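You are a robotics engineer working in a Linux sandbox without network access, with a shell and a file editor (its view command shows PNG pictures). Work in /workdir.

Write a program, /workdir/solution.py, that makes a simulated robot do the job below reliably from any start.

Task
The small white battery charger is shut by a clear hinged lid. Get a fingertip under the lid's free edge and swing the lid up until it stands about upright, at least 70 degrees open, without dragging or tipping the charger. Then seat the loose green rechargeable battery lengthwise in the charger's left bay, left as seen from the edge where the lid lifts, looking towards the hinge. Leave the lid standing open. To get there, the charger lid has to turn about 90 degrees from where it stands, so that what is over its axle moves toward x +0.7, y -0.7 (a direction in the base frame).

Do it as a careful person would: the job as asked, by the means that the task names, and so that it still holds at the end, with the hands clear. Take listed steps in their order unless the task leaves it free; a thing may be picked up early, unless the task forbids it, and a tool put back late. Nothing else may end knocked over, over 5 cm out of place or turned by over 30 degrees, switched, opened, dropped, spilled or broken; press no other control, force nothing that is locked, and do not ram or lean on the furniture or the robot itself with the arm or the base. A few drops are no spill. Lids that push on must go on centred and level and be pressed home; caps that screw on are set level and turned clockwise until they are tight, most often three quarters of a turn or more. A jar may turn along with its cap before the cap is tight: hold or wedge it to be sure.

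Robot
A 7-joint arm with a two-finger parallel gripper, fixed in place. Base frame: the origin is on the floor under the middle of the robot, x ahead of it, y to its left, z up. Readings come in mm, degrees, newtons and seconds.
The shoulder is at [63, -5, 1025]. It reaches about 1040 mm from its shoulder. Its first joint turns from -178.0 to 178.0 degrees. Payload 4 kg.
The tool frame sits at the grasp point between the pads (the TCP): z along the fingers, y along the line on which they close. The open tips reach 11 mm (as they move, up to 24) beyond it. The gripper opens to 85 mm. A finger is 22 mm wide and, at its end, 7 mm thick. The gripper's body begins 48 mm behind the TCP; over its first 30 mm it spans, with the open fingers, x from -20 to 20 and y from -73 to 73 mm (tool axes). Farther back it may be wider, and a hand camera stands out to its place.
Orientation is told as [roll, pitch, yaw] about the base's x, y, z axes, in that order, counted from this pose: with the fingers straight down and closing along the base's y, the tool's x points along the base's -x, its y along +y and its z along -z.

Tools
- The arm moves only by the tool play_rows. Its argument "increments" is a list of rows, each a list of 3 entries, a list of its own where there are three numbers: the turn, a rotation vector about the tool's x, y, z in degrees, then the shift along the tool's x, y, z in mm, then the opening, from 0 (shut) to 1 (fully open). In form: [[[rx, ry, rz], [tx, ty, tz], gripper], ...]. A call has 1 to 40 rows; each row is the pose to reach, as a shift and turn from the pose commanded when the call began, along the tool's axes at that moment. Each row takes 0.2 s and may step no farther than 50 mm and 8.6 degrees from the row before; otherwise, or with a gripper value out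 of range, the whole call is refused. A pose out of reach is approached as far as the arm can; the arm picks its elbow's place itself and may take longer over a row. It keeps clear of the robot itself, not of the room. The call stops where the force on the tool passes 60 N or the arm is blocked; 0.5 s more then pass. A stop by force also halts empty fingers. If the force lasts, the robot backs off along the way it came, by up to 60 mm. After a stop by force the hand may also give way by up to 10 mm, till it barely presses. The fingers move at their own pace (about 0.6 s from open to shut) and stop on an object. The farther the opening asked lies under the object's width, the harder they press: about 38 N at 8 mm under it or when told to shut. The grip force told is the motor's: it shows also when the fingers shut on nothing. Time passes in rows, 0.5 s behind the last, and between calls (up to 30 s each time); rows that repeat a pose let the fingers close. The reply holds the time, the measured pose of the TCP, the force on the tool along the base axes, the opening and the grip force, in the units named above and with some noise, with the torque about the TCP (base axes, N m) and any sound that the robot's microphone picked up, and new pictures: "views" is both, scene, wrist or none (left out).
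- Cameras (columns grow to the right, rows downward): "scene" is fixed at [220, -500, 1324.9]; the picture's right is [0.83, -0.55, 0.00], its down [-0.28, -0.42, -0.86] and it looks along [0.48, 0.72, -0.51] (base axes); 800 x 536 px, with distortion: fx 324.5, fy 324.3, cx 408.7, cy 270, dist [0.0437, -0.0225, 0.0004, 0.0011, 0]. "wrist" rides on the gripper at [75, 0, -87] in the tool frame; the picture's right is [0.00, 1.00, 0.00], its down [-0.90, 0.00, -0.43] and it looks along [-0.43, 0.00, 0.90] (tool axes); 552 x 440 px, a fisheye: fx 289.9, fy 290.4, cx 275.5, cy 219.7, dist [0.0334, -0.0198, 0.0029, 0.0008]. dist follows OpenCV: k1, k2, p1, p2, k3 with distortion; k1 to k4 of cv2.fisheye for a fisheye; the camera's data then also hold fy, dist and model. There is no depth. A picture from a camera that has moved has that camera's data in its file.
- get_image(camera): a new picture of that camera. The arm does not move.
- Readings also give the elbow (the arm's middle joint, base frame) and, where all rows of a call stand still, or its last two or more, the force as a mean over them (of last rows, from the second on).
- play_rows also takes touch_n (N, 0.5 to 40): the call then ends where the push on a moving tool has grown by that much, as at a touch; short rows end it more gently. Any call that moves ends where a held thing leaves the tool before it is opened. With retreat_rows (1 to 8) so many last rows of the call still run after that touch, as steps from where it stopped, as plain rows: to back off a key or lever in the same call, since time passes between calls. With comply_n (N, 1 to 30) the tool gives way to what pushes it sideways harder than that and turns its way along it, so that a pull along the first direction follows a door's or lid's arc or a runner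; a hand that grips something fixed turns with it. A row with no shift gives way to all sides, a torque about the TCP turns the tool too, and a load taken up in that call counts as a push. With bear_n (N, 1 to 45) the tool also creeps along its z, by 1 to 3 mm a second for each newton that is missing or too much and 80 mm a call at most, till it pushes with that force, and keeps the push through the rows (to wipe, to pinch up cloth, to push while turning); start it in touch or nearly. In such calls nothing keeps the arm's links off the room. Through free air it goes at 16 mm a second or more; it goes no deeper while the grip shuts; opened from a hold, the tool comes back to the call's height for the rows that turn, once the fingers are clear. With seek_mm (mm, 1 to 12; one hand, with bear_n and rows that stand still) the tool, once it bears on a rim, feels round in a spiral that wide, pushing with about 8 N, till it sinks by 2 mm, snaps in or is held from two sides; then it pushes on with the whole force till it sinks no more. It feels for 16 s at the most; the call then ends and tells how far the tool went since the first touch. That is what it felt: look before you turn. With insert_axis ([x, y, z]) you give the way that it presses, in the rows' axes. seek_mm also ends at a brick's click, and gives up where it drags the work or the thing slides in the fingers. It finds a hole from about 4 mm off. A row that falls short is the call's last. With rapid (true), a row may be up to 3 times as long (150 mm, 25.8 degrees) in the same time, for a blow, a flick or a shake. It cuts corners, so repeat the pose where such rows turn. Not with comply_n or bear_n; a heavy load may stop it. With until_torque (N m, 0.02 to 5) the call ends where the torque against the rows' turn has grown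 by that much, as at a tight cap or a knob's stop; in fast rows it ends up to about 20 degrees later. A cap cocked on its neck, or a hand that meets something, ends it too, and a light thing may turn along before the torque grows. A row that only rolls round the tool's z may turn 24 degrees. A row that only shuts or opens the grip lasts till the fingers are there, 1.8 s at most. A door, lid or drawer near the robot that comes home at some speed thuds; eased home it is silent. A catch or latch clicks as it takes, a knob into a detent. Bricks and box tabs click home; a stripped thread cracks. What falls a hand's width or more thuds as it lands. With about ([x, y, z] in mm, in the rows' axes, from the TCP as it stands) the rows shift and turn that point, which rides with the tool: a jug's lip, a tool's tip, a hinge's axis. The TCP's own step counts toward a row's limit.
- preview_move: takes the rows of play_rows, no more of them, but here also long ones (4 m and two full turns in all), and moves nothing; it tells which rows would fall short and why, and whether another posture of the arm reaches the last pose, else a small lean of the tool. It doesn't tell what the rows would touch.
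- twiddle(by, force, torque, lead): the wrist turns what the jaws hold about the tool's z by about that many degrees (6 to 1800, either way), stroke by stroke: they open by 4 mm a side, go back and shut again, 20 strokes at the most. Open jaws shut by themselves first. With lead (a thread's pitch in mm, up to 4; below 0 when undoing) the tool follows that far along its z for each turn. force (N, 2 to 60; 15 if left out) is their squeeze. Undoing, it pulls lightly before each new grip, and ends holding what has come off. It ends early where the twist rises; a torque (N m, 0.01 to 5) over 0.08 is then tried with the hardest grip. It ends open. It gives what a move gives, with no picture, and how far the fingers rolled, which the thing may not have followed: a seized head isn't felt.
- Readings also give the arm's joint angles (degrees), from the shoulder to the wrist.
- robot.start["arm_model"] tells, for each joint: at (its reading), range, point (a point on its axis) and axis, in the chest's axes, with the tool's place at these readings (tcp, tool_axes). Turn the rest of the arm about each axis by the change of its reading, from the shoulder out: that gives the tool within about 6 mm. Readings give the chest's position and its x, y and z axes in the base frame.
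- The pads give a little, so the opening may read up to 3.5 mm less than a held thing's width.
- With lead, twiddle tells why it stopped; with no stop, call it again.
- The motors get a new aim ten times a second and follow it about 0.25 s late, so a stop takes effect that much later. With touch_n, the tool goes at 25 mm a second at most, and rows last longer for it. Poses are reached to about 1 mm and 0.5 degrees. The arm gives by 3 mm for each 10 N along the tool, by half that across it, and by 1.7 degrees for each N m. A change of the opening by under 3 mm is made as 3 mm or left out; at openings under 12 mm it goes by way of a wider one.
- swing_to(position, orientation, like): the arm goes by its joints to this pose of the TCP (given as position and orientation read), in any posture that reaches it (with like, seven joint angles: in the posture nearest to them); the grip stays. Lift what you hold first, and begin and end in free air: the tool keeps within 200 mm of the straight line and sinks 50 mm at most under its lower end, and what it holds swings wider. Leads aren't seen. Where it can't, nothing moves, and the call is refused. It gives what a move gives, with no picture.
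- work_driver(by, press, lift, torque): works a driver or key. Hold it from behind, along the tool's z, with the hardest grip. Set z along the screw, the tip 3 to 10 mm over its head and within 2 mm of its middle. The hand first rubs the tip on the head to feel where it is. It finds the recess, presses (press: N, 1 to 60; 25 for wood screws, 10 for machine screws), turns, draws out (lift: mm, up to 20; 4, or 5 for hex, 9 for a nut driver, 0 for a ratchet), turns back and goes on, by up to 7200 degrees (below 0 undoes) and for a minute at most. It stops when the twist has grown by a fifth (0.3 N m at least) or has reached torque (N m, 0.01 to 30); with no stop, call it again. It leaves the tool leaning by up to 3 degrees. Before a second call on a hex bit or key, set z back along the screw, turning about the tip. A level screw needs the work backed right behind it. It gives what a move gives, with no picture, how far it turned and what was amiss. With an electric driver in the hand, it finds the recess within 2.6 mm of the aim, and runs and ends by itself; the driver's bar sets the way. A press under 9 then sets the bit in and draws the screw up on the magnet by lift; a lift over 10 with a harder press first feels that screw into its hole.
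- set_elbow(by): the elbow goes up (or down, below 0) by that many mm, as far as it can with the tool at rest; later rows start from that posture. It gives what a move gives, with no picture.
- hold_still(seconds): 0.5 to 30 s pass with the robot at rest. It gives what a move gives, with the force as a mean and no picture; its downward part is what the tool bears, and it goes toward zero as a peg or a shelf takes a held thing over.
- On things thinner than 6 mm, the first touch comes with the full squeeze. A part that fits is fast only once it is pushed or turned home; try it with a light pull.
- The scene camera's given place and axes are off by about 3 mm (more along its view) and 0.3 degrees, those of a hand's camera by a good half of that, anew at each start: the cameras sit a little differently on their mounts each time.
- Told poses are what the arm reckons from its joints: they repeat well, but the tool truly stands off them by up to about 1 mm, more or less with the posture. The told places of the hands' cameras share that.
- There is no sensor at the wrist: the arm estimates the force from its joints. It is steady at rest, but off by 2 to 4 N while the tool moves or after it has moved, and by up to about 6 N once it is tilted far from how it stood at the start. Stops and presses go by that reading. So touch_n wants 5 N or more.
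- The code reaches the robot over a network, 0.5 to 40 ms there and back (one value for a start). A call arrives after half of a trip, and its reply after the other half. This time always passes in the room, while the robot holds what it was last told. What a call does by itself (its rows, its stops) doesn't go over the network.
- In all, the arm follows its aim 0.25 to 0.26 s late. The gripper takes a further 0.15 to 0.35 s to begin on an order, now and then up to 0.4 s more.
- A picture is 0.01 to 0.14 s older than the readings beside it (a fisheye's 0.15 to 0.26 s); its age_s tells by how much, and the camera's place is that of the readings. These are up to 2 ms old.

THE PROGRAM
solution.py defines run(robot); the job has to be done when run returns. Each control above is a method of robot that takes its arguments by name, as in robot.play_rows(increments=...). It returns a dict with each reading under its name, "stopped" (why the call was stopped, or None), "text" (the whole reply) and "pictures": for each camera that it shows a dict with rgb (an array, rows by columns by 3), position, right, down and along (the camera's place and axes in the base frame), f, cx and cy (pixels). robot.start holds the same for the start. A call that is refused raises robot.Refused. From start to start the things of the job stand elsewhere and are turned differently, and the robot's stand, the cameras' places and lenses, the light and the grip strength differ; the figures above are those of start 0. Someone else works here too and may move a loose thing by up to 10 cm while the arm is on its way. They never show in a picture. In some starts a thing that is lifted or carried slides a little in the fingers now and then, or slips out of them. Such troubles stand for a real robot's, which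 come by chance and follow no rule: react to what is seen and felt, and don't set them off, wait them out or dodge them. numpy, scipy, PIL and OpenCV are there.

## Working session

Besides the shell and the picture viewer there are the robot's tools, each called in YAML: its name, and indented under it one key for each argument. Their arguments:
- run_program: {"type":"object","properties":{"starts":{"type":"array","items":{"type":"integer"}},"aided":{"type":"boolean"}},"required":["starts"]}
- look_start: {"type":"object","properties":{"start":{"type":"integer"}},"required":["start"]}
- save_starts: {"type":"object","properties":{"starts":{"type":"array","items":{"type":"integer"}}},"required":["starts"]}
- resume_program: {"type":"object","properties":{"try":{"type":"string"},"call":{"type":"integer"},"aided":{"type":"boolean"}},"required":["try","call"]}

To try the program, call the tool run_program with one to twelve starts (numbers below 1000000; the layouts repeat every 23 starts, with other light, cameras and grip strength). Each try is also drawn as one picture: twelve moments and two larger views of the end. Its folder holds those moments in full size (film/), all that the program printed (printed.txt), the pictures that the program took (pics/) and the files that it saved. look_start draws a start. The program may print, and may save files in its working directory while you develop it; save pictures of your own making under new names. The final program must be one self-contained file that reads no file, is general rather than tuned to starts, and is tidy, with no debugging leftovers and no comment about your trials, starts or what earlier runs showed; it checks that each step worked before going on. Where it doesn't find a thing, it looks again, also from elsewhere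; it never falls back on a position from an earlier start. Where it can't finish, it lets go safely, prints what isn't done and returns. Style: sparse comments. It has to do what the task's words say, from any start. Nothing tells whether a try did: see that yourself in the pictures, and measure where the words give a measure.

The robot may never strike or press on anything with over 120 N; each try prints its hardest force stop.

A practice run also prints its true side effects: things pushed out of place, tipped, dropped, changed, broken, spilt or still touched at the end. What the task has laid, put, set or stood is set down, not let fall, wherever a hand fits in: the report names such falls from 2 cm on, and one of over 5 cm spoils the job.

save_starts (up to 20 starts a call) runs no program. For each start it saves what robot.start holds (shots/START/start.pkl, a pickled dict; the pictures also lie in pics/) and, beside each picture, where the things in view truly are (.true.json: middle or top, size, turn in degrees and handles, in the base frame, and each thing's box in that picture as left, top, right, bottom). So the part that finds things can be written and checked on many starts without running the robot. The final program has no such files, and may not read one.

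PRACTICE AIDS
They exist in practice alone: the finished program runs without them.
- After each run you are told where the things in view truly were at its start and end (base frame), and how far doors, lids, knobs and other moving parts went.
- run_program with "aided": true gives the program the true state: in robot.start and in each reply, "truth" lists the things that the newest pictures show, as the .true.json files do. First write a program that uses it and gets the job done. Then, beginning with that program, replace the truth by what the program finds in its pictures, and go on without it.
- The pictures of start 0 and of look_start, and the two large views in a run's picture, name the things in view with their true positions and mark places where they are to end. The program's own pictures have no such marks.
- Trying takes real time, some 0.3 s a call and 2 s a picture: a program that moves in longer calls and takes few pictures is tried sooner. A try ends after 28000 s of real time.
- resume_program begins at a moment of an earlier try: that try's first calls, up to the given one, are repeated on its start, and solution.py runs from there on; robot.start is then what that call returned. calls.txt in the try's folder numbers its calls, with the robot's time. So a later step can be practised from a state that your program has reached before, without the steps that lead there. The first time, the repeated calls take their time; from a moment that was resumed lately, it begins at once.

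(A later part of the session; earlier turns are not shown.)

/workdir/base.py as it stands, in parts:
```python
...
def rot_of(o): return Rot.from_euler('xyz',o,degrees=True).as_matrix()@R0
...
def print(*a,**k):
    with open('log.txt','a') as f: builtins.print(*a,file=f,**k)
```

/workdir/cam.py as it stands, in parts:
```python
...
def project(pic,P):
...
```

View /workdir/m.png

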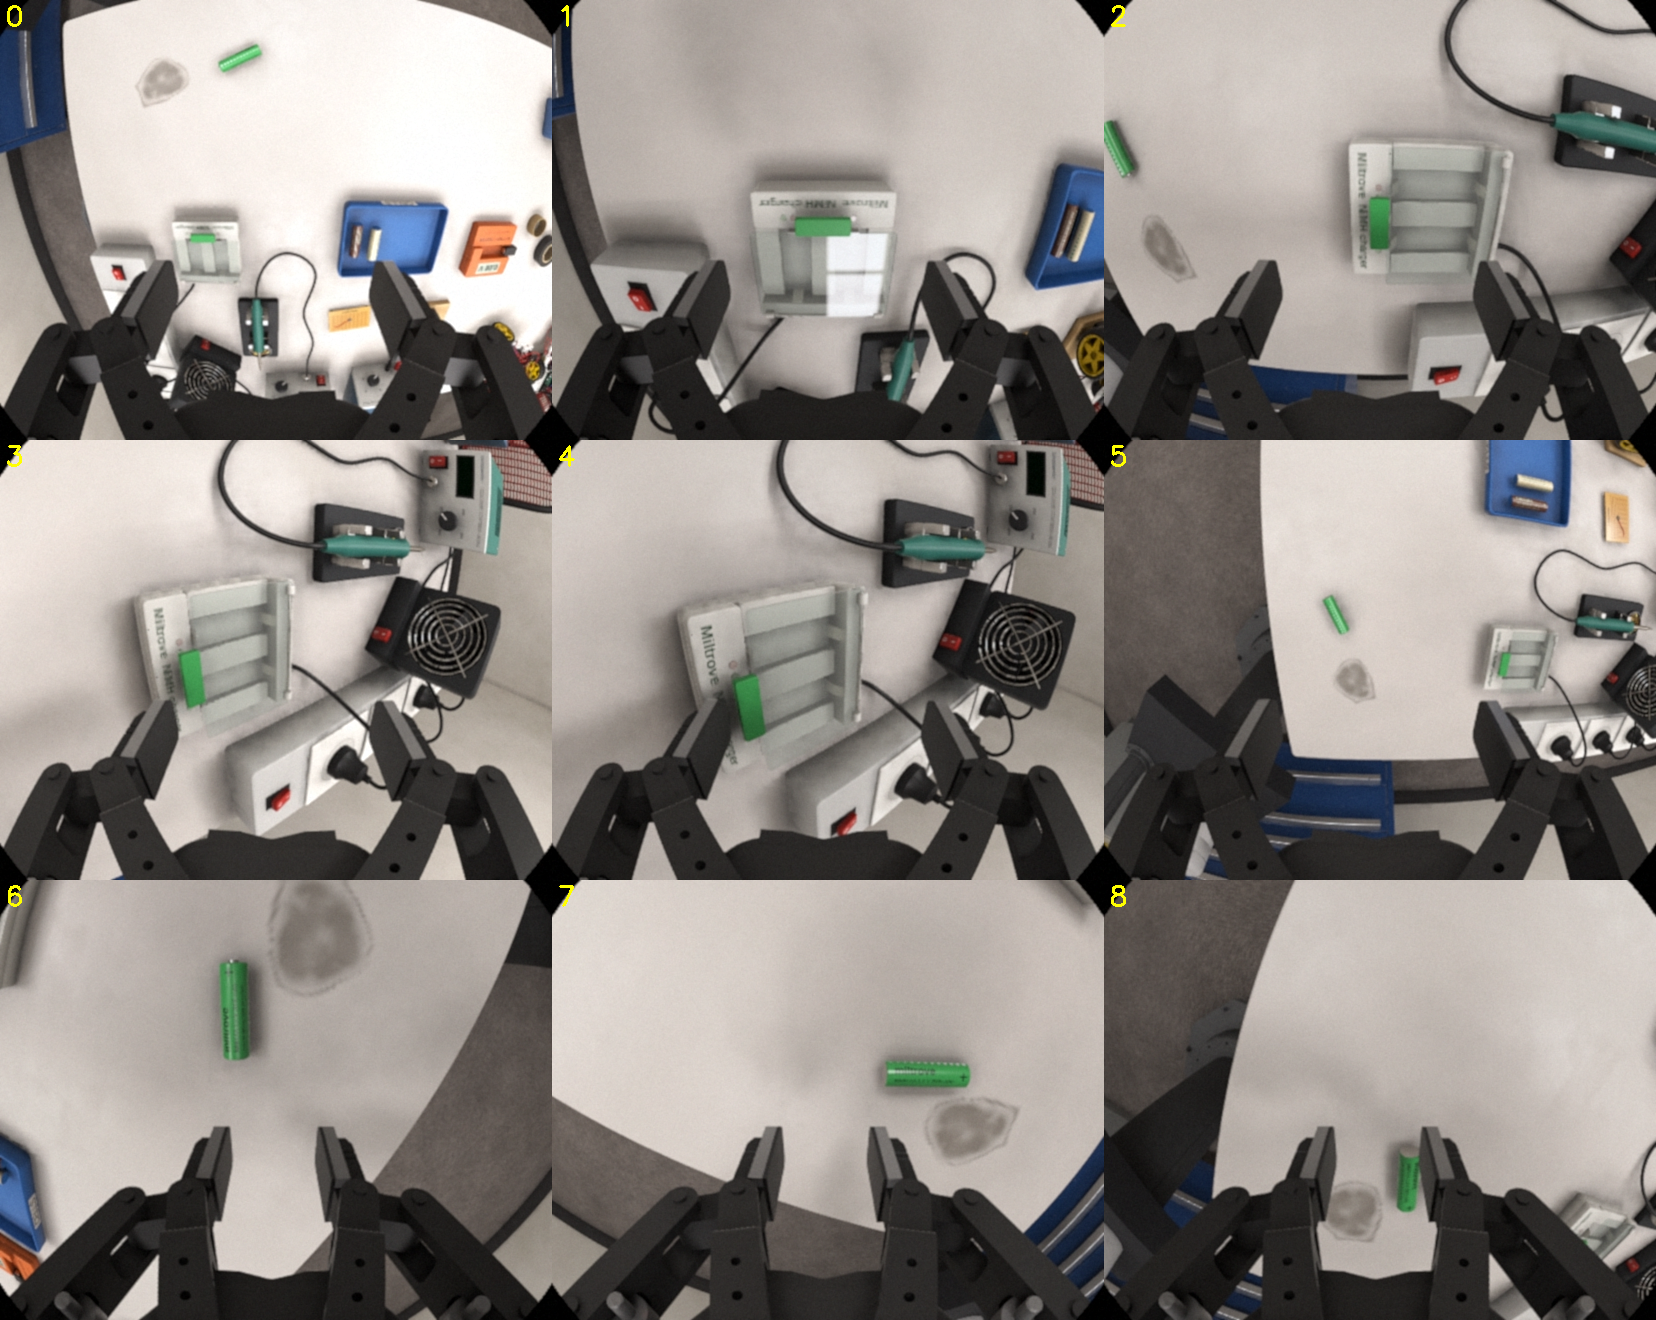

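```bash
cd /workdir; cat > data.py <<'E'
import pickle,numpy as np,glob
ST=[100,102,103,105,106,109,111,114,117,119,120,122]
D={s:pickle.load(open(f'runs/010_start{s}/shots.pkl','rb')) for s in ST}
def thing(rep,name):
    for t in rep.get('truth',[]):
        if t['name']==name: return t
E
python - <<'E'
from data import *
from cam import *
import cv2
print(thing(D[100][1],'charger lid')); print(thing(D[100][1],'rechargeable battery')); print({k:v for k,v in D[100][1]['pictures']['wrist'].items() if k!='rgb'})
rows=[]
for s in ST[:8]:
    r=[]
    for i,(x,y) in [(1,(275,225)),(2,(275,222)),(4,(190,268)),(1,(165,285)),(6,(275,0)),(8,(275,0))]:
        p=D[s][i]['pictures']['wrist']
        if i>=6: x,y=project(p,thing(D[s][i],'rechargeable battery')['centre']).astype(int)
        im=cv2.copyMakeBorder(p['rgb'],100,100,100,100,0)
        h=40 if i<6 else 60
        r.append(cv2.resize(im[y+100-h:y+100+h,x+100-h:x+100+h,::-1],(240,240),interpolation=cv2.INTER_CUBIC))
    rows.append(np.vstack(r))
cv2.imwrite('m.png',np.hstack(rows))
E
```

```text
{'name': 'charger lid', 'centre': [650.0, -162.0, 772.0], 'handles': [[624.0, -136.0, 773.0]], 'moves': 'turns', 'axis': [0.71, 0.71, 0.0], 'pivot': [676.0, -188.0, 771.0], 'now': -0.0, 'shut_open': [0.0, 105.0]}
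{'name': 'rechargeable battery', 'centre': [512.0, 49.0, 747.0], 'size': [50.0, 14.0, 14.0], 'yaw': -111.0, 'tilt': 0, 'foot_top_z': [740.0, 754.0]}
{'position': array([574.2, -84.5, 920.8]), 'right': array([0.7074, 0.7068, 0.0054]), 'down': array([ 0.6366, -0.6404,  0.4297]), 'along': array([ 0.3072, -0.3006, -0.903 ]), 'f': 289.9, 'cx': 275.5, 'cy': 219.7, 'fy': 290.4, 'dist': array([ 0.0334, -0.0198,  0.0029,  0.0008]), 'model': 'fisheye', 'age_s': 0.211}
```

View /workdir/m.png

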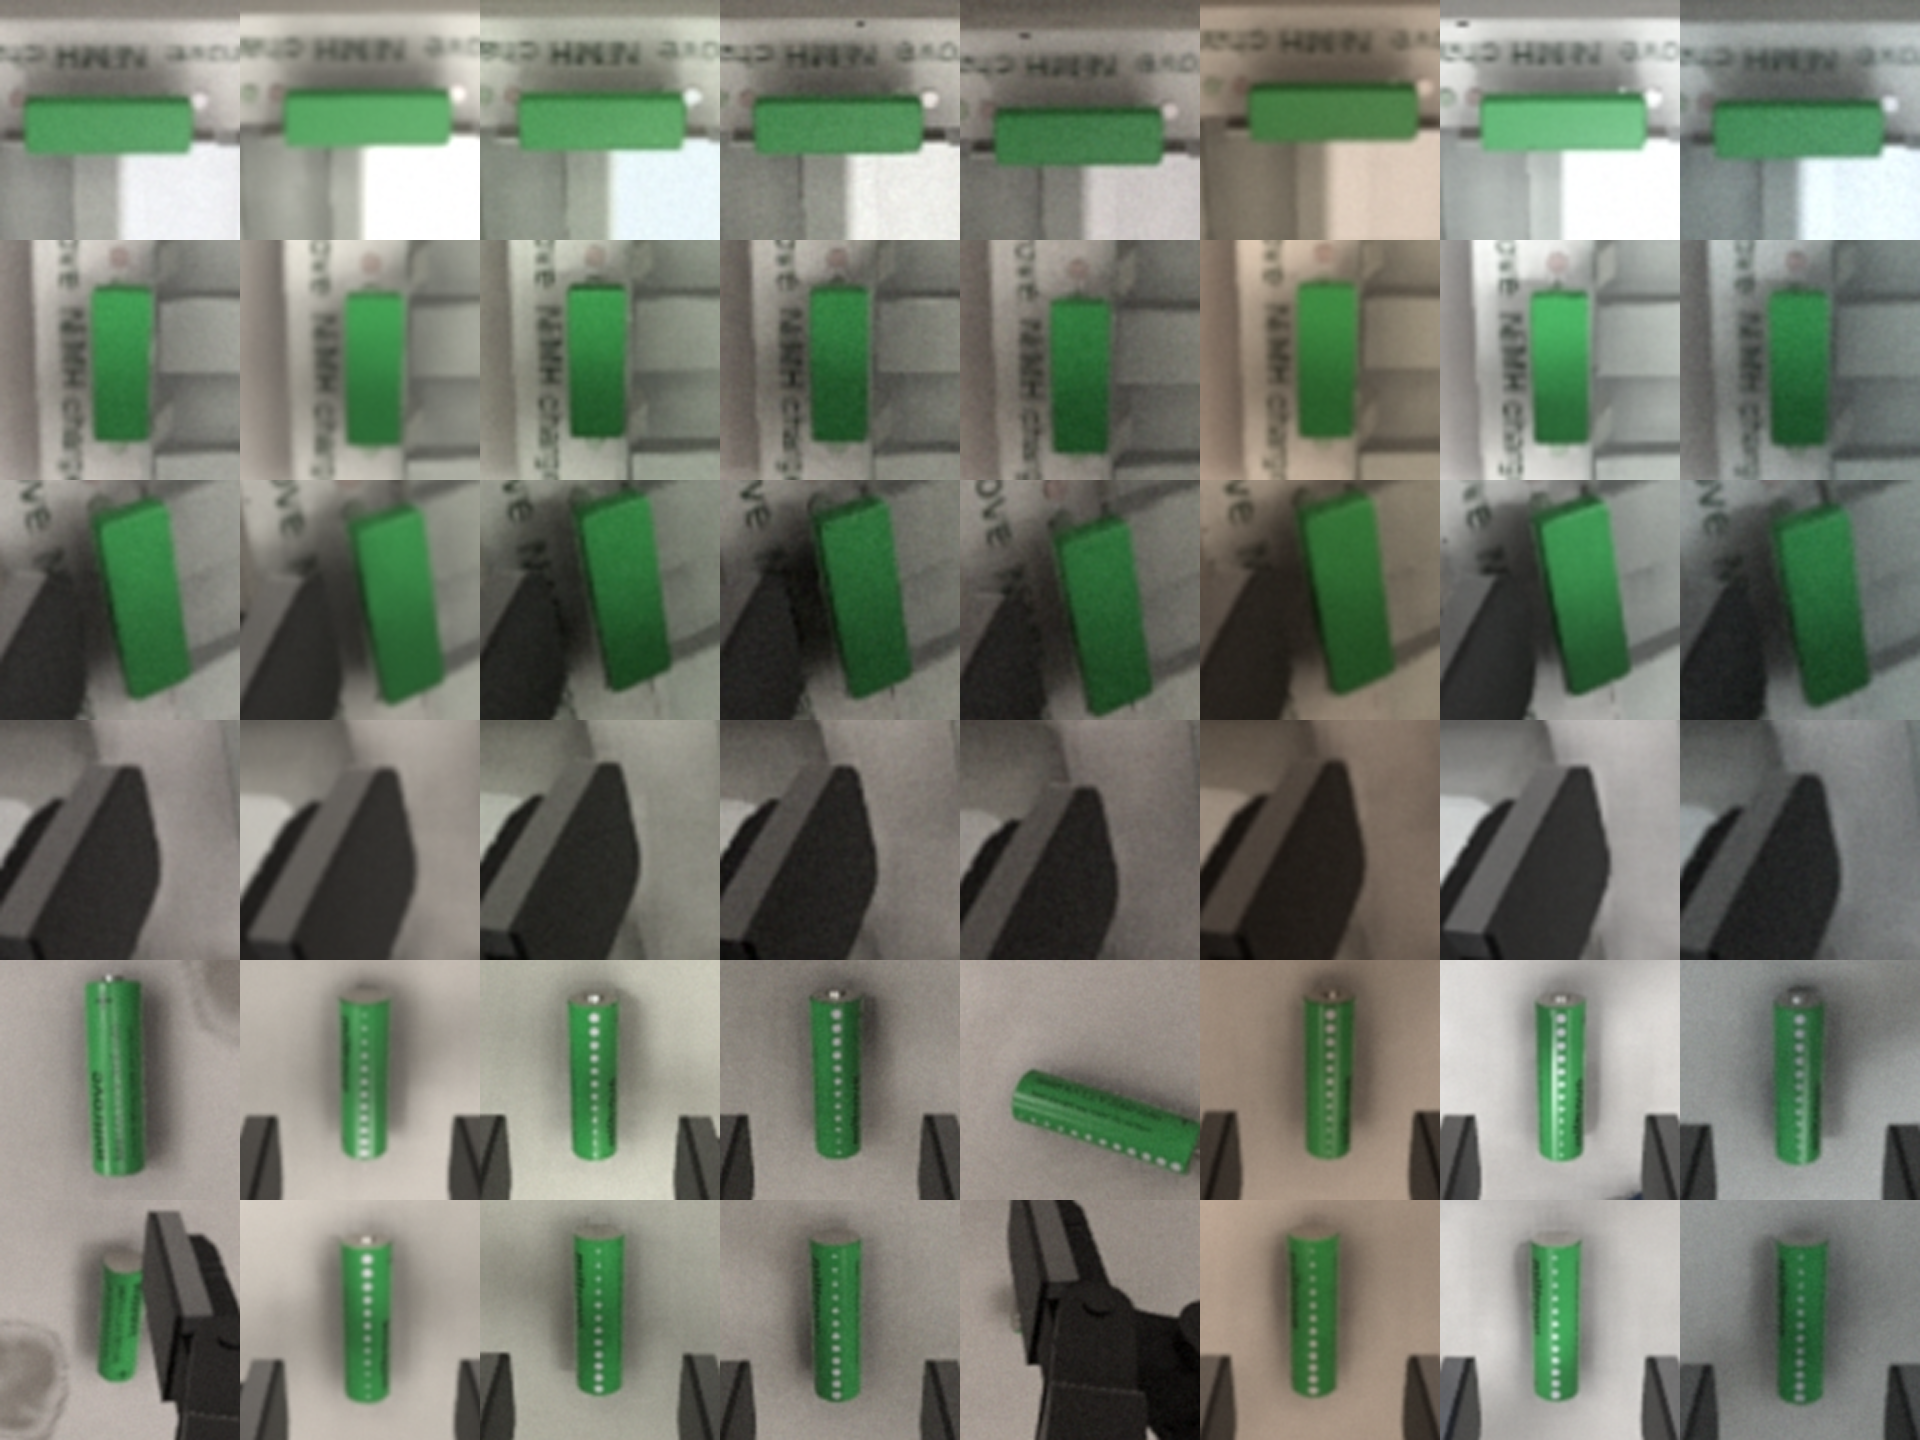

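```bash
cd /workdir; cat > vis.py <<'E'
import cv2
import numpy as np
from scipy.ndimage import map_coordinates
from scipy.optimize import least_squares
UP = np.array([0.0, 0.0, 1.0])

def unit(a):
    return a / np.linalg.norm(a, axis=-1, keepdims=True)

class View:
    def __init__(self, pic, offset=(0, 0, 0)):
        self.pic = pic
        self.axes = np.array([pic["right"], pic["down"], pic["along"]], float)
        self.eye = np.array(pic["position"], float) + np.asarray(offset) @ self.axes
        self.K = np.array([[pic["f"], 0, pic["cx"]], [0, pic.get("fy", pic["f"]), pic["cy"]], [0, 0, 1]])
        self.dist = np.array(pic["dist"], float)
        self.fisheye = pic.get("model") == "fisheye"
        self.rgb = pic["rgb"].astype(np.float32)
        self.grey = self.rgb.mean(2)

    def pixels(self, points):
        p = ((np.asarray(points, float) - self.eye) @ self.axes.T).reshape(-1, 1, 3)
        lens = cv2.fisheye if self.fisheye else cv2
        uv = lens.projectPoints(p, np.zeros(3), np.zeros(3), self.K, self.dist)[0]
        return uv.reshape(np.shape(points)[:-1] + (2,))

    def rays(self, uv):
        lens = cv2.fisheye if self.fisheye else cv2
        xy = lens.undistortPoints(np.asarray(uv, float).reshape(-1, 1, 2), self.K, self.dist).reshape(-1, 2)
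        return unit(xy @ self.axes[:2] + self.axes[2])

    def sample(self, points):
        uv = self.pixels(points)
        return map_coordinates(self.grey, [uv[..., 1], uv[..., 0]], order=1, mode="nearest")

    def greenness(self):
        rgb = cv2.GaussianBlur(self.rgb, (0, 0), 0.6)
        lit = rgb[(self.grey > 60) & (self.grey < 240)][::7]
        rgb = rgb / np.median(lit / lit.mean(1, keepdims=True), axis=0)
        r, g, b = np.moveaxis(rgb, 2, 0)
        return ((g - np.maximum(r, b)) / (g + 25)).astype(np.float32)

    def blobs(self):
        green = self.greenness()
        mask = cv2.morphologyEx((green > 0.17).astype(np.uint8), cv2.MORPH_CLOSE, np.ones((3, 3)))
        count, labels, stats, _ = cv2.connectedComponentsWithStats(mask)
        found = []
        for i in range(1, count):
            x, y, w, h, area = stats[i]
            level = np.percentile(green[labels == i], 70)
            if area < 12 or level < 0.2:
                continue
            x, y = max(x - 3, 0), max(y - 3, 0)
            box = np.s_[y:y + h + 6, x:x + w + 6]
            near = cv2.dilate((labels[box] == i).astype(np.uint8), np.ones((3, 3)))
            fine = cv2.resize(green[box] * near, None, fx=4, fy=4, interpolation=cv2.INTER_CUBIC)
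            hull = cv2.convexHull(cv2.findNonZero((fine > 0.45 * level).astype(np.uint8)))[:, 0]
            b=Blob(self, (hull - 1.5) / 4 + [x, y]); b.level=level; b.area=area
            found.append(b)
        return found

FAN = np.array([np.cos(np.arange(48) * np.pi / 24), np.sin(np.arange(48) * np.pi / 24)])
class Blob:
    def __init__(self, view, hull):
        self.view, self.eye = view, view.eye
        self.rays = view.rays(hull)
        self.ray = view.rays((hull.min(0) + hull.max(0)) / 2)[0]
        side = unit(np.cross(view.axes[1], self.ray))
        self.plane = np.array([side, np.cross(self.ray, side)]).T @ FAN * view.K[0, 0]
        self.extent = self.support(self.rays)
    def support(self, rays):
        return ((rays / (rays @ self.ray)[:, None]) @ self.plane).max(0)
    def misfit(self, points):
        return self.extent - self.support(points - self.eye)
    def footprint(self, z):
        flat = self.eye + self.rays * ((z - self.eye[2]) / self.rays[:, 2:])
        (x, y), (a, b), turn = cv2.minAreaRect(flat[:, :2].astype(np.float32))
        return np.array([x, y, z]), max(a, b), min(a, b), turn + 90 * (b > a)
E
python - <<'E'
from data import *
from vis import *
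np.set_printoptions(suppress=True,linewidth=200,precision=2)
for s in ST[:6]:
    print(s)
    for i in (0,5):
        v=View(D[s][i]['pictures']['wrist'])
        for b in v.blobs():
            c,l,w,t=b.footprint(755); print('  ',i,c[:2].round(),round(l,1),round(w,1),round(t),round(float(b.level),2),b.area)
E
```

```text
100
   0 [513.  50.] 48.6 14.6 69 0.31 502
   0 [ 627. -149.] 36.1 14.4 45 0.35 218
   5 [516.  52.] 48.9 15.4 69 0.28 421
   5 [ 627. -150.] 36.5 14.6 45 0.36 211
102
   0 [678.  93.] 48.6 14.5 37 0.3 407
   0 [702. -74.] 35.5 14.3 50 0.28 193
   5 [682.  95.] 48.3 14.8 37 0.3 447
   5 [698. -80.] 36.2 14.5 46 0.36 208
103
   0 [691. 140.] 49.5 14.4 60 0.33 406
   0 [666. -37.] 35.1 14.2 45 0.29 248
   0 [1335.  136.] 67.3 25.4 171 0.21 32
   5 [694. 144.] 48.5 14.8 60 0.27 443
   5 [662. -42.] 36.0 14.4 45 0.36 204
105
   0 [555. 157.] 49.4 14.4 76 0.31 480
   0 [626. -76.] 35.6 13.7 44 0.32 264
   5 [560. 161.] 48.2 14.5 76 0.31 465
   5 [627. -78.] 36.5 14.5 47 0.36 210
106
   0 [611. 228.] 50.4 14.6 70 0.32 385
   0 [666. -39.] 35.1 13.7 45 0.3 239
   5 [611. 230.] 48.8 14.8 69 0.31 480
   5 [659. -46.] 36.8 14.6 45 0.36 210
109
   0 [534. 156.] 48.9 15.7 19 0.32 461
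   0 [627. -71.] 35.2 13.9 45 0.34 264
   5 [539. 159.] 48.8 14.4 19 0.3 431
   5 [627. -74.] 36.3 14.5 46 0.36 213
```

```bash
cd /workdir; cat > t1.py <<'E'
from data import *
from vis import *
from base import rot_of
np.set_printoptions(suppress=True,linewidth=200,precision=2)
def pad_edges(half=42.6,tip=11):
    pts=[];nrm=[]
    for sy in(-1,1):
        for x in np.linspace(-7,7,8): pts.append((x,sy*half,tip)); nrm.append((0,0,1))
        for z in np.linspace(-20,6,10):
            pts.append((-11,sy*half,z)); nrm.append((-1,0,0))
            pts.append((11,sy*half,z)); nrm.append((1,0,0))
    return np.array(pts,float),np.array(nrm,float)
def calib(shots):
    pic=dict(shots[0]['pictures']['wrist'])
    pic.update(position=[75,0,-87],right=[0,1,0],down=[-0.9025,0,-0.4307],along=[-0.4307,0,0.9025])
    p,R,_=shots[0]['pose']; q=shots[0]['pictures']['wrist']
    pic.update(position=R.T@(q['position']-p),right=R.T@q['right'],down=R.T@q['down'],along=R.T@q['along'])
    grey=np.mean([np.log(s['pictures']['wrist']['rgb'].mean(2)+20) for s in shots],0)
    v=View(pic); P,N=pad_edges()
    uv=v.pixels(P); T=np.cross(N,[0,1,0]); t=unit(v.pixels(P+T)-uv); n=np.c_[-t[:,1],t[:,0]]; n*=np.sign(((v.pixels(P+N)-uv)*n).sum(1))[:,None]
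    ss=np.arange(-14,14.01,0.1)
    Q=uv[:,None]+ss[None,:,None]*n[:,None]
    from scipy.ndimage import gaussian_filter
    g=gaussian_filter(grey,0.8)
    prof=np.gradient(map_coordinates(g,[Q[...,1],Q[...,0]],order=3),ss,axis=1)
    J=np.stack([((View(pic,e).pixels(P)-uv)*n).sum(1) for e in np.eye(3)],1)
    def score(o): return np.sqrt(np.maximum(map_coordinates(prof,[np.broadcast_to(np.arange(len(P)),(len(o),len(P))),(o@J.T+14)*10],order=1),0)).mean(1)
    o=np.zeros(3)
    for r in(5,0.6):
        G=o+np.stack(np.meshgrid(*[np.linspace(-r,r,21)]*3),-1).reshape(-1,3); o=G[np.argmax(score(G))]
    e=J@o
    d=np.array([ss[np.argmax(prof[i]*(abs(ss-e[i])<2))] for i in range(len(P))])-e
    return o,d.reshape(2,-1),pic
if __name__=='__main__':
  O=[]
  for s in ST:
    o,d,pic=calib(D[s][:6]); O.append(o)
    print(s,o,calib(D[s][2:3])[0],'tip',np.median(d[:,:8],1),'far',np.median(d[:,8::2],1),'near',np.median(d[:,9::2],1))
  print(np.mean(O,0),np.std(O,0),pic['position'],pic['down'])
E
python t1.py
```

```text
100 [0.94 1.38 0.5 ] [0.18 2.68 1.06] tip [ 0.31 -0.12] far [0.77 1.1 ] near [0.78 0.7 ]
102 [-1.06  1.24  0.44] [-2.18  1.62  0.88] tip [-0.08  0.  ] far [0.91 0.6 ] near [0.53 0.65]
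103 [ 1.56  1.82 -0.88] [ 1.06  2.56 -0.56] tip [ 0.22 -0.15] far [0.97 1.18] near [0.74 0.92]
105 [2.26 1.68 1.64] [0.68 1.76 1.44] tip [-0.14  0.16] far [1.07 1.11] near [0.86 1.02]
106 [1.82 0.18 2.38] [ 2.06 -0.94  1.82] tip [ 0.16 -0.12] far [1.08 1.04] near [0.71 0.95]
109 [0.   3.5  2.06] [0.68 3.06 1.38] tip [0.21 0.02] far [0.91 0.86] near [0.6 0.8]
111 [ 1.32  2.06 -1.62] [ 0.56  1.44 -1.88] tip [-0.47  0.34] far [1.32 0.82] near [0.54 0.89]
114 [1.18 1.62 2.62] [0.88 0.74 2.  ] tip [ 0.35 -0.3 ] far [0.72 1.06] near [0.64 0.81]
117 [-1.26  0.98  1.04] [-2.5  -0.12  0.12] tip [ 0.11 -0.01] far [1.58 1.21] near [1.11 1.18]
119 [-2.56  3.12  1.76] [-1.88  3.74  1.82] tip [-0.21  0.33] far [1.51 0.83] near [0.88 0.96]
120 [0.5  0.5  2.62] [0.06 0.32 1.74] tip [ 0.12 -0.01] far [1.03 1.03] near [0.92 0.98]
122 [-1.18  2.5  -1.06] [-1.18  1.44 -1.32] tip [ 0.18 -0.1 ] far [1.25 1.29] near [1.   0.81]
[0.29 1.72 0.96] [1.44 0.94 1.43] [ 75.38  -0.54 -86.17] [-0.9   0.   -0.43]
```

```bash
cd /workdir; cat > t1.py <<'E'
from data import *
from vis import *
from base import rot_of
from scipy.ndimage import gaussian_filter
np.set_printoptions(suppress=True,linewidth=200,precision=2)
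st=pickle.load(open('shots/0/start.pkl','rb'))
def pad_edges(half=42.6,tip=11,hw=11.4):
    pts=[];nrm=[]
    for sy in(-1,1):
        for x in np.linspace(-7,7,8): pts.append((x,sy*half,tip)); nrm.append((0,0,1))
        for z in np.linspace(-20,6,10):
            pts.append((-hw,sy*half,z)); nrm.append((-1,0,0))
            pts.append((hw,sy*half,z)); nrm.append((1,0,0))
    return np.array(pts,float),np.array(nrm,float)
def calib(shots):
    pic=dict(shots[0]['pictures']['wrist'])
    p,R=np.array(st['position']),rot_of(st['orientation']); q=st['pictures']['wrist']
    pic.update(position=R.T@(q['position']-p),right=R.T@q['right'],down=R.T@q['down'],along=R.T@q['along'])
    grey=np.mean([s['pictures']['wrist']['rgb'].mean(2) for s in shots],0)
    v=View(pic); P,N=pad_edges()
    uv=v.pixels(P); T=np.cross(N,[0,1,0]); t=unit(v.pixels(P+T)-uv); n=np.c_[-t[:,1],t[:,0]]; n*=np.sign(((v.pixels(P+N)-uv)*n).sum(1))[:,None]
    ss=np.arange(-14,14.01,0.1)
    Q=uv[:,None]+ss[None,:,None]*n[:,None]
    g=gaussian_filter(grey,0.8)
    prof=np.gradient(map_coordinates(g,[Q[...,1],Q[...,0]],order=3),ss,axis=1)
    J=np.stack([((View(pic,e).pixels(P)-uv)*n).sum(1) for e in np.eye(3)],1)
    def score(o): return np.sqrt(np.maximum(map_coordinates(prof,[np.broadcast_to(np.arange(len(P)),(len(o),len(P))),(o@J.T+14)*10],order=1),0)).mean(1)
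    G=np.stack(np.meshgrid(*[np.linspace(-5,5,21)]*3),-1).reshape(-1,3); o=G[np.argmax(score(G))]
    e=J@o
    d=np.array([ss[np.argmax(prof[i]*(abs(ss-e[i])<2))] for i in range(len(P))])
    o=least_squares(lambda o:J@o-d,o,loss='soft_l1',f_scale=0.3).x
    return o,(d-J@o).reshape(2,-1),pic
if __name__=='__main__':
  O=[];DD=[]
  for s in ST:
    o,d,pic=calib(D[s][:6]); O.append(o); DD.append(d)
    print(s,o,calib(D[s][2:3])[0]-o,calib(D[s][1:3])[0]-o,'tip',np.median(d[:,:8],1),'far',np.median(d[:,8::2],1),'near',np.median(d[:,9::2],1))
  print(np.mean(O,0),np.std(O,0),pic['position'],pic['down']); d=np.median(DD,0); print(d[:,:8],d[:,8::2],d[:,9::2],sep='\n')
E
python t1.py
```

```text
100 [0.47 1.54 0.72] [ 0.02 -0.01  0.03] [ 0.03  0.05 -0.07] tip [ 0.15 -0.1 ] far [0.5 1.2] near [0.49 0.14]
102 [-1.92  1.52  0.1 ] [ 0.02 -0.12  0.3 ] [ 0.06 -0.11  0.17] tip [-0.01 -0.06] far [0.88 0.58] near [0.26 0.39]
103 [ 1.21  1.81 -1.03] [0.01 0.01 0.06] [ 0.01 -0.02  0.06] tip [ 0.16 -0.14] far [0.58 1.34] near [0.49 0.22]
105 [0.79 1.85 1.42] [ 0.01  0.01 -0.05] [ 0.01  0.03 -0.06] tip [-0.07  0.08] far [1.07 0.88] near [0.26 0.43]
106 [ 0.72 -1.26  1.67] [ 0.05 -0.03 -0.12] [ 0.05 -0.06 -0.13] tip [ 0.13 -0.05] far [0.68 1.15] near [0.48 0.29]
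109 [-0.42  2.39  0.94] [ 0.02  0.03 -0.05] [ 0.01  0.01 -0.02] tip [-0.02  0.03] far [0.81 0.85] near [0.28 0.35]
111 [ 0.1   1.45 -2.31] [ 0.03 -0.01 -0.07] [ 0.01  0.01 -0.04] tip [-0.13  0.17] far [1.25 0.62] near [0.13 0.63]
114 [0.03 0.59 2.02] [0.04 0.07 0.02] [ 0.04 -0.01  0.01] tip [ 0.07 -0.04] far [0.47 0.93] near [0.54 0.31]
117 [-2.59  0.93  0.93] [ 0.01 -0.01  0.03] [ 0.04  0.03 -0.05] tip [ 0.08 -0.  ] far [1.4  1.19] near [0.33 0.24]
119 [-2.26  2.44  1.03] [0.03 0.   0.05] [ 0.03 -0.02  0.03] tip [-0.03  0.04] far [1.22 0.86] near [0.3  0.33]
120 [-0.89 -0.06  1.71] [ 0.01  0.07 -0.05] [-0.    0.03 -0.03] tip [0.02 0.03] far [1.   0.89] near [0.47 0.43]
122 [-2.27  1.5  -1.5 ] [ 0.03 -0.01  0.13] [ 0.09  0.09 -0.02] tip [ 0.16 -0.14] far [0.8 1.2] near [0.73 0.21]
[-0.59  1.22  0.47] [1.3  1.01 1.32] [ 74.3   0.4 -86.6] [-0.9  -0.   -0.43]
[[-0.14  0.1   0.08  0.11  0.03  0.04  0.12 -0.12]
 [-0.11  0.01 -0.03  0.02  0.01  0.    0.01 -0.16]]
[[1.03 0.97 1.03 0.9  0.98 0.74 0.91 0.84 0.73 0.71]
 [1.14 1.02 1.1  0.96 0.9  0.96 0.92 0.85 0.83 0.76]]
[[0.44 0.35 0.43 0.38 0.38 0.38 0.46 0.39 0.38 0.3 ]
 [0.29 0.28 0.31 0.27 0.31 0.34 0.35 0.37 0.27 0.15]]
```

```bash
cd /workdir; python - <<'E'
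from data import *
from base import rot_of
np.set_printoptions(suppress=True,linewidth=200,precision=3)
for s in range(0,23,2):
    st=pickle.load(open(f'shots/{s}/start.pkl','rb'));p,R=np.array(st['position']),rot_of(st['orientation']); q=st['pictures']['wrist']
    print(s,R.T@(q['position']-p),R.T@q['right'],R.T@q['down'])
for s in ST:
    L=[];M=[]
    for sh in D[s]:
        p,R,_=sh['pose'];q=sh['pictures']['wrist'];L.append(R.T@(q['position']-p));M.append(np.r_[R.T@q['right'],R.T@q['down']])
    print(s,np.mean(L,0),np.std(L,0),np.mean(M,0))
E
```

```text
0 [ 74.3   0.4 -86.6] [ 0.     1.    -0.001] [-0.903 -0.001 -0.43 ]
2 [ 74.6  -1.  -86.1] [ 0.002  1.    -0.002] [-0.903  0.001 -0.43 ]
4 [ 74.3    -0.25  -86.001] [-0.001  1.     0.001] [-0.902 -0.    -0.432]
6 [ 75.2   0.  -86.4] [-0.001  1.    -0.001] [-0.903 -0.001 -0.43 ]
8 [ 74.149  -0.349 -86.33 ] [-0.001  1.     0.001] [-0.903  0.    -0.429]
10 [ 74.5  -0.3 -86.3] [-0.001  1.     0.002] [-0.903  0.    -0.429]
12 [ 75.5   0.6 -86.5] [ 0.002  1.    -0.001] [-0.902  0.001 -0.43 ]
14 [ 75.5   0.5 -86.3] [ 0.001  1.    -0.001] [-0.903  0.    -0.43 ]
16 [ 76.05   -0.3   -86.233] [ 0.     1.    -0.002] [-0.903 -0.    -0.43 ]
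18 [ 75.65   -0.85  -86.131] [-0.  1.  0.] [-0.903 -0.    -0.43 ]
20 [ 75.4  -0.8 -86.4] [-0.001  1.     0.   ] [-0.902 -0.    -0.431]
22 [ 75.499  -0.732 -86.4  ] [0. 1. 0.] [-0.903  0.    -0.429]
100 [ 74.978   0.28  -86.182] [0.675 0.538 0.225] [-0.     1.     0.001 -0.903 -0.    -0.43 ]
102 [ 74.785   0.177 -86.413] [0.431 0.446 0.141] [ 0.     1.    -0.    -0.902 -0.    -0.431]
103 [ 74.984   0.156 -86.343] [0.467 0.473 0.098] [ 0.001  1.    -0.001 -0.903  0.001 -0.43 ]
105 [ 74.583  -0.025 -86.243] [0.57 0.63 0.15] [-0.001  1.    -0.    -0.903 -0.001 -0.431]
106 [ 75.074  -0.455 -86.462] [0.521 0.565 0.288] [ 0.     1.     0.    -0.903  0.    -0.43 ]
109 [ 75.299  -0.337 -86.569] [0.503 0.498 0.321] [-0.     1.    -0.    -0.903 -0.    -0.43 ]
111 [ 74.864  -0.27  -86.735] [0.43  0.431 0.155] [ 0.001  1.    -0.    -0.903  0.001 -0.431]
114 [ 74.815  -0.293 -86.401] [0.68  0.495 0.169] [-0.001  1.    -0.    -0.903 -0.001 -0.43 ]
117 [ 74.638  -0.09  -86.279] [0.545 0.652 0.115] [ 0.     1.     0.    -0.903  0.    -0.43 ]
119 [ 75.39   -0.025 -86.458] [0.491 0.57  0.144] [ 0.002  1.     0.    -0.903  0.002 -0.43 ]
120 [ 74.849  -0.32  -86.559] [0.542 0.472 0.182] [-0.002  1.     0.    -0.903 -0.001 -0.43 ]
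122 [ 74.908  -0.441 -86.438] [0.568 0.53  0.35 ] [ 0.001  1.    -0.    -0.903  0.    -0.43 ]
```

```bash
cd /workdir; cat > t2.py <<'E'
from t1 import *
import t1
M=np.array([[0,1,0],[-0.9028,0,-0.4301],[-0.4301,0,0.9028]]); E0=np.array([75,0,-86.4])
t1.st=dict(position=[0,0,0],orientation=[0,0,0],pictures=dict(wrist=dict(position=rot_of([0,0,0])@E0,right=rot_of([0,0,0])@M[0],down=rot_of([0,0,0])@M[1],along=rot_of([0,0,0])@M[2])))
def frame(yaw):
    a=np.radians(yaw); return np.array([[np.cos(a),np.sin(a),0],[-np.sin(a),np.cos(a),0],[0,0,1]])
def box(l,w,h,r=0.7):
    return np.array([(sx*(l/2-a),sy*(w/2-b),sz*(h/2-c)) for sx in(-1,1) for sy in(-1,1) for sz in(-1,1) for a,b,c in((0,r,r),(r,0,r),(r,r,0))])
def views(s,mode,off):
    out=[]
    for sh in D[s]:
        pic=dict(sh['pictures']['wrist']); p,R,_=sh['pose']
        if mode: pic.update(position=p+R@E0)
        out.append(View(pic,off))
    return out
def tabblob(v,c):
    return min(v.blobs(),key=lambda b:np.linalg.norm(b.footprint(771)[0]-c))
u=np.array([1,-1,0])/2**.5; vv=np.array([1,1,0])/2**.5
if __name__=='__main__':
 for mode in(0,1):
  for s in ST:
    o=calib(D[s][:6])[0]; V=views(s,mode,o)
    c=np.array(thing(D[s][1],'charger lid')['pivot'])-70.5*u
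    B=[tabblob(v,c) for v in V[:6]]
    def fit(B,free=True):
        f=lambda q:np.concatenate([b.misfit(q[:3]+box(*(q[4:7] if free else (10.6,31.6,3)))@frame(q[3])) for b in B])
        r=least_squares(f,np.r_[c,-45,10.6,31.6,3],loss='soft_l1',f_scale=.5); return r.x,np.std(r.fun)
    q,e=fit(B[1:5]); q2,e2=fit(B[1:3],False); q3,e3=fit(B[3:5],False); q4,e4=fit(B[4:5],False)
    F=frame(-45)
    print(s,F@(q[:3]-c),q[3:],round(e,2),'|',F@(q2[:3]-c),round(e2,2),'|',F@(q3[:3]-c),round(e3,2),'|',F@(q4[:3]-c),round(e4,2))
E
python t2.py
```

```text
100 [ 0.97 -0.28  2.45] [-44.87  10.32  30.92   5.15] 0.87 | [ 1.36 -0.03  3.67] 0.49 | [0.34 0.18 3.22] 0.6 | [0.02 0.72 3.56] 0.43
102 [ 0.15 -1.45  2.37] [-44.68  10.23  31.02   5.33] 0.98 | [ 0.58 -1.08  3.91] 0.56 | [-0.66 -0.61  3.76] 0.65 | [-0.88 -0.07  4.09] 0.57
103 [0.9  0.62 2.3 ] [-44.61  10.31  30.9    5.57] 1.05 | [1.37 1.08 4.1 ] 0.51 | [-0.11  1.6   3.95] 0.58 | [-0.31  1.86  3.98] 0.49
105 [ 0.58 -2.01  2.51] [-44.54  10.18  30.94   5.35] 0.92 | [ 1.08 -1.59  3.54] 0.45 | [-0.12 -1.64  3.45] 0.63 | [-0.24 -1.05  3.93] 0.47
106 [-0.37 -0.92  1.91] [-44.77  10.31  31.14   5.25] 0.94 | [ 0.02 -0.51  3.63] 0.53 | [-1.3   0.25  3.67] 0.51 | [-1.28  0.39  3.63] 0.48
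109 [-1.14  0.08  1.83] [-44.83  10.3   31.07   5.48] 1.3 | [-0.56  0.83  4.38] 0.54 | [-2.21  1.21  3.78] 0.5 | [-2.24  1.37  3.77] 0.47
111 [-0.92 -1.13  2.74] [-44.07  10.31  30.99   5.29] 1.13 | [-0.39 -0.48  4.82] 0.41 | [-1.91 -0.2   4.26] 0.47 | [-1.75 -0.31  3.92] 0.45
114 [-1.23 -1.2   2.02] [-44.75  10.19  30.88   5.36] 1.17 | [-0.58 -0.62  3.88] 0.56 | [-2.01 -0.53  3.22] 0.5 | [-1.92 -0.51  3.13] 0.56
117 [-0.8  -2.11  2.05] [-44.54  10.34  31.16   5.4 ] 1.02 | [-0.45 -1.56  4.15] 0.44 | [-1.87 -0.81  4.12] 0.66 | [-2.   -0.18  4.64] 0.58
119 [-0.27 -1.43  1.9 ] [-44.5   10.28  30.81   5.88] 1.05 | [ 0.17 -0.91  3.63] 0.48 | [-1.3  -0.46  3.59] 0.66 | [-1.62  0.33  4.27] 0.59
120 [-1.03 -1.38  2.05] [-44.85  10.34  31.02   5.42] 1.4 | [-0.39 -0.57  4.66] 0.54 | [-2.08 -0.34  3.78] 0.58 | [-2.36  0.12  4.03] 0.5
122 [-0.93 -1.09  2.28] [-44.77  10.36  31.19   5.4 ] 1.05 | [-0.46 -0.54  4.22] 0.39 | [-2.43  0.63  5.06] 0.45 | [-2.27  0.43  4.75] 0.51
100 [ 0.13 -0.24  3.42] [-44.89  10.24  30.86   4.96] 0.55 | [ 0.29 -0.25  4.04] 0.45 | [-0.2   0.04  3.95] 0.52 | [-0.15  0.31  4.08] 0.43
102 [-0.42 -0.99  3.2 ] [-44.69  10.18  30.97   5.09] 0.76 | [-0.05 -0.9   3.96] 0.62 | [-1.06 -0.39  4.28] 0.58 | [-1.16 -0.27  4.15] 0.57
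103 [0.45 0.58 2.6 ] [-44.53  10.32  31.02   5.2 ] 0.86 | [0.78 0.82 4.14] 0.51 | [-0.43  1.56  4.13] 0.48 | [-0.41  1.56  3.96] 0.49
105 [ 0.21 -0.87  3.48] [-44.46  10.23  30.98   4.8 ] 0.63 | [ 0.45 -0.75  4.05] 0.47 | [-0.05 -0.85  3.67] 0.61 | [-0.28 -0.25  4.12] 0.47
106 [ 0.46 -0.09  3.23] [-44.68  10.25  30.92   5.15] 0.68 | [0.68 0.01 4.16] 0.43 | [-0.05  0.39  3.88] 0.55 | [-0.13  0.56  3.8 ] 0.48
109 [-0.36  0.55  3.1 ] [-44.88  10.23  30.96   4.98] 1.01 | [0.1  0.9  4.88] 0.58 | [-1.06  1.22  4.2 ] 0.51 | [-0.8   1.05  3.91] 0.47
111 [-0.52 -0.15  3.46] [-44.    10.24  31.     5.04] 0.81 | [-0.29  0.01  4.78] 0.43 | [-0.83  0.02  3.49] 0.64 | [-0.95  0.45  3.72] 0.45
114 [-0.89  0.01  2.99] [-44.56  10.22  30.83   5.06] 0.92 | [-0.49  0.2   4.35] 0.57 | [-1.22  0.16  3.17] 0.58 | [-1.45  0.56  3.39] 0.56
117 [-1.33 -1.07  3.15] [-44.4   10.32  31.12   5.04] 0.74 | [-1.17 -0.85  4.41] 0.38 | [-1.88 -0.5   3.97] 0.69 | [-2.22  0.38  4.72] 0.58
119 [ 0.07 -1.82  2.79] [-44.46  10.28  30.9    5.24] 0.73 | [ 0.16 -1.71  3.62] 0.49 | [-0.29 -1.54  3.25] 0.79 | [-0.91 -0.31  4.36] 0.59
120 [-0.6  -0.42  3.13] [-44.78  10.28  31.01   5.03] 0.95 | [-0.11 -0.09  4.71] 0.46 | [-1.43  0.46  4.55] 0.44 | [-1.31  0.34  4.35] 0.5
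122 [-0.16 -0.01  3.17] [-44.78  10.31  31.09   5.16] 0.71 | [0.07 0.24 4.5 ] 0.4 | [-1.04  1.    4.76] 0.52 | [-0.96  1.14  4.73] 0.51
```

```bash
cd /workdir; python - <<'E'
from t2 import *
for s in ST[:5]:
    print(s,[ (sh['pictures']['wrist']['position']-sh['pose'][0]-sh['pose'][1]@E0).round(1).tolist() for sh in D[s]])
E
```

```text
100 [[0.8, -0.6, -0.3], [0.8, -0.6, 0.0], [0.9, -0.4, -0.4], [0.8, -0.3, -0.2], [0.4, 0.2, -0.5], [0.6, -0.4, 0.0], [0.6, -0.5, -0.1], [1.0, -0.7, 0.1], [1.0, -0.5, -0.1], [0.8, -0.3, -0.3]]
102 [[0.4, -0.7, 0.1], [0.3, -0.5, -0.1], [0.3, -0.6, 0.0], [-0.1, -0.2, -0.1], [0.3, -0.1, -0.1], [0.7, -0.8, 0.3], [0.2, -0.3, 0.0], [0.6, -0.3, -0.0], [0.3, -0.6, -0.0], [0.6, -0.7, 0.1]]
103 [[0.5, -0.3, -0.0], [0.6, -0.3, -0.2], [0.6, -0.2, -0.2], [0.3, -0.2, 0.2], [0.3, 0.1, 0.0], [0.8, -0.6, 0.0], [0.4, -0.8, 0.2], [0.7, 0.0, -0.2], [0.5, -0.2, -0.1], [0.6, -0.5, 0.0]]
105 [[-0.0, -0.9, 0.1], [-0.3, -0.9, -0.2], [0.0, -0.9, -0.1], [-0.7, -0.6, -0.5], [-0.5, -0.6, -0.2], [-0.0, -0.9, -0.2], [-0.3, -1.0, -0.5], [-0.2, -1.1, -0.1], [-0.1, -0.9, -0.1], [-0.0, -0.8, -0.1]]
106 [[-0.9, 0.4, -0.1], [-1.0, 0.0, -0.1], [-0.6, 0.4, -0.1], [-1.1, 0.9, -0.3], [-0.9, 0.7, -0.2], [-0.7, -0.0, -0.0], [-0.8, 0.2, -0.2], [-0.7, 0.1, 0.0], [-0.6, 0.3, -0.2], [-0.8, 0.1, -0.0]]
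```

```bash
cd /workdir; cat > t3.py <<'E'
from t2 import *
from scipy.spatial.transform import Rotation as Rot
A=[]
for s in ST:
    o=calib(D[s][:6])[0]; V=views(s,1,(0,0,0))
    c=np.array(thing(D[s][1],'charger lid')['pivot'])-70.5*u
    B=[tabblob(v,c) for v in V[:6]]
    def f(q):
        r=[]
        for b in B:
            ax=b.view.axes; P=q[:3]+box(*q[4:7])@frame(q[3])
            eye=b.eye+q[7:10]@ax
            P=(P-eye)@Rot.from_rotvec(np.radians(q[10:13])@ax).as_matrix()+b.eye
            r.append(b.misfit(P)-q[13])
        return np.concatenate(r+[q[10:13]/0.2*1.5])
    r=least_squares(f,np.r_[c,-45,10.6,31.6,3,np.zeros(7)],loss='soft_l1',f_scale=.5); q=r.x
    print(s,frame(-45)@(q[:3]-c),q[3:7],q[7:10]-o,q[10:],round(np.std(r.fun),2)); A.append(np.r_[frame(-45)@(q[:3]-c),q[3:7],q[7:10]-o,q[7:10]])
print(np.mean(A,0));print(np.std(A,0))
E
python t3.py
```

```text
100 [ 0.25 -0.18  2.06] [-44.82  10.4   31.4    5.07] [ 0.06 -1.22 -1.41] [-0.11 -0.01 -0.18 -0.02] 0.39
102 [ 0.1  -0.7   2.28] [-44.69  10.2   31.27   4.91] [-0.44 -1.09  0.  ] [-0.12  0.3   0.04 -0.04] 0.52
103 [0.85 0.98 1.42] [-44.6   10.44  31.49   5.  ] [ 0.28 -1.63 -0.24] [-0.2  -0.05 -0.16 -0.05] 0.45
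105 [ 0.53 -0.67  2.23] [-44.76  10.34  31.37   4.62] [ 0.23 -1.06 -0.78] [-0.11  0.    0.25  0.09] 0.41
106 [0.76 0.12 1.62] [-44.85  10.46  31.57   5.12] [ 0.06 -1.42 -1.13] [-0.11  0.04 -0.02 -0.11] 0.39
109 [0.24 1.31 1.67] [-44.74  10.4   31.55   4.82] [-0.29 -2.52 -0.85] [-0.39  0.26 -0.03 -0.  ] 0.44
111 [-0.08  0.22  1.5 ] [-44.35  10.71  31.9    4.85] [ 0.39 -1.43 -1.68] [-0.03 -0.02  0.19 -0.21] 0.43
114 [-0.39  0.47  1.56] [-44.61  10.42  31.44   4.94] [ 0.35 -1.38 -1.08] [-0.03  0.02 -0.03 -0.09] 0.4
117 [-1.09 -0.85  1.2 ] [-44.5   10.71  31.94   4.97] [ 0.09 -1.48 -1.42] [-0.07 -0.04  0.04 -0.15] 0.4
119 [ 0.27 -1.64  0.89] [-45.01  10.42  31.52   5.34] [ 0.24 -0.91 -1.6 ] [ 0.05 -0.07  0.37  0.05] 0.48
120 [-0.05  0.21  1.71] [-44.77  10.44  31.5    4.73] [-0.05 -1.41 -0.47] [ 0.    0.12  0.04 -0.02] 0.37
122 [0.16 0.35 2.02] [-44.78  10.28  31.39   5.02] [-0.06 -1.43 -0.49] [-0.15  0.06 -0.12  0.12] 0.39
[  0.13  -0.03   1.68 -44.71  10.44  31.53   4.95   0.07  -1.42  -0.93   0.02   0.55  -0.29]
[0.5  0.79 0.4  0.17 0.14 0.19 0.18 0.24 0.39 0.53 1.42 1.06 1.37]
```

```bash
cd /workdir; cat > t4.py <<'E'
from t2 import *
def pe(half,t,tip,hw):
    pts=[];nrm=[]
    for sy in(-1,1):
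        for x in np.linspace(-7,7,8): pts.append((x,sy*half,tip)); nrm.append((0,0,1))
        for z in np.linspace(-20,6,10):
            pts.append((-hw,sy*half,z)); nrm.append((-1,0,0))
            pts.append((hw,sy*(half+t),z)); nrm.append((1,0,0))
    return np.array(pts,float),np.array(nrm,float)
for par in[(42.6,0,11,11.4),(42.6,1,11,11),(42.6,1.5,11,11),(42.6,1,11,11.2),(42.4,1.2,11,11),(42.4,1.5,11,11),(42.4,1.2,11.4,11)]:
    t1.pad_edges=lambda:pe(*par)
    R=[calib(D[s][:6])[:2] for s in ST[::2]]
    o=np.mean([r[0] for r in R],0); d=np.median([r[1] for r in R],0)
    if par[1]==0: want=o+[0.07,-1.42,-0.93]
    print(par,o-want,np.median(d[:,:8]).round(2),np.median(d[:,8::2]).round(2),np.median(d[:,9::2]).round(2),d.std().round(2))
E
python t4.py
```

```text
(42.6, 0, 11, 11.4) [-0.07  1.42  0.93] 0.04 0.95 0.4 0.44
(42.6, 1, 11, 11) [-0.07  0.55  0.53] 0.02 0.37 0.2 0.2
(42.6, 1.5, 11, 11) [-0.07  0.07  0.31] 0.03 -0.19 -0.11 0.13
(42.6, 1, 11, 11.2) [-0.07  0.46  0.5 ] 0.01 0.05 0.03 0.13
(42.4, 1.2, 11, 11) [-0.07  0.45  0.99] 0.02 0.06 0.04 0.12
(42.4, 1.5, 11, 11) [-0.08  0.17  0.85] 0.03 -0.27 -0.14 0.15
(42.4, 1.2, 11.4, 11) [-0.07  0.28  1.35] 0.05 0.06 0.03 0.12
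```

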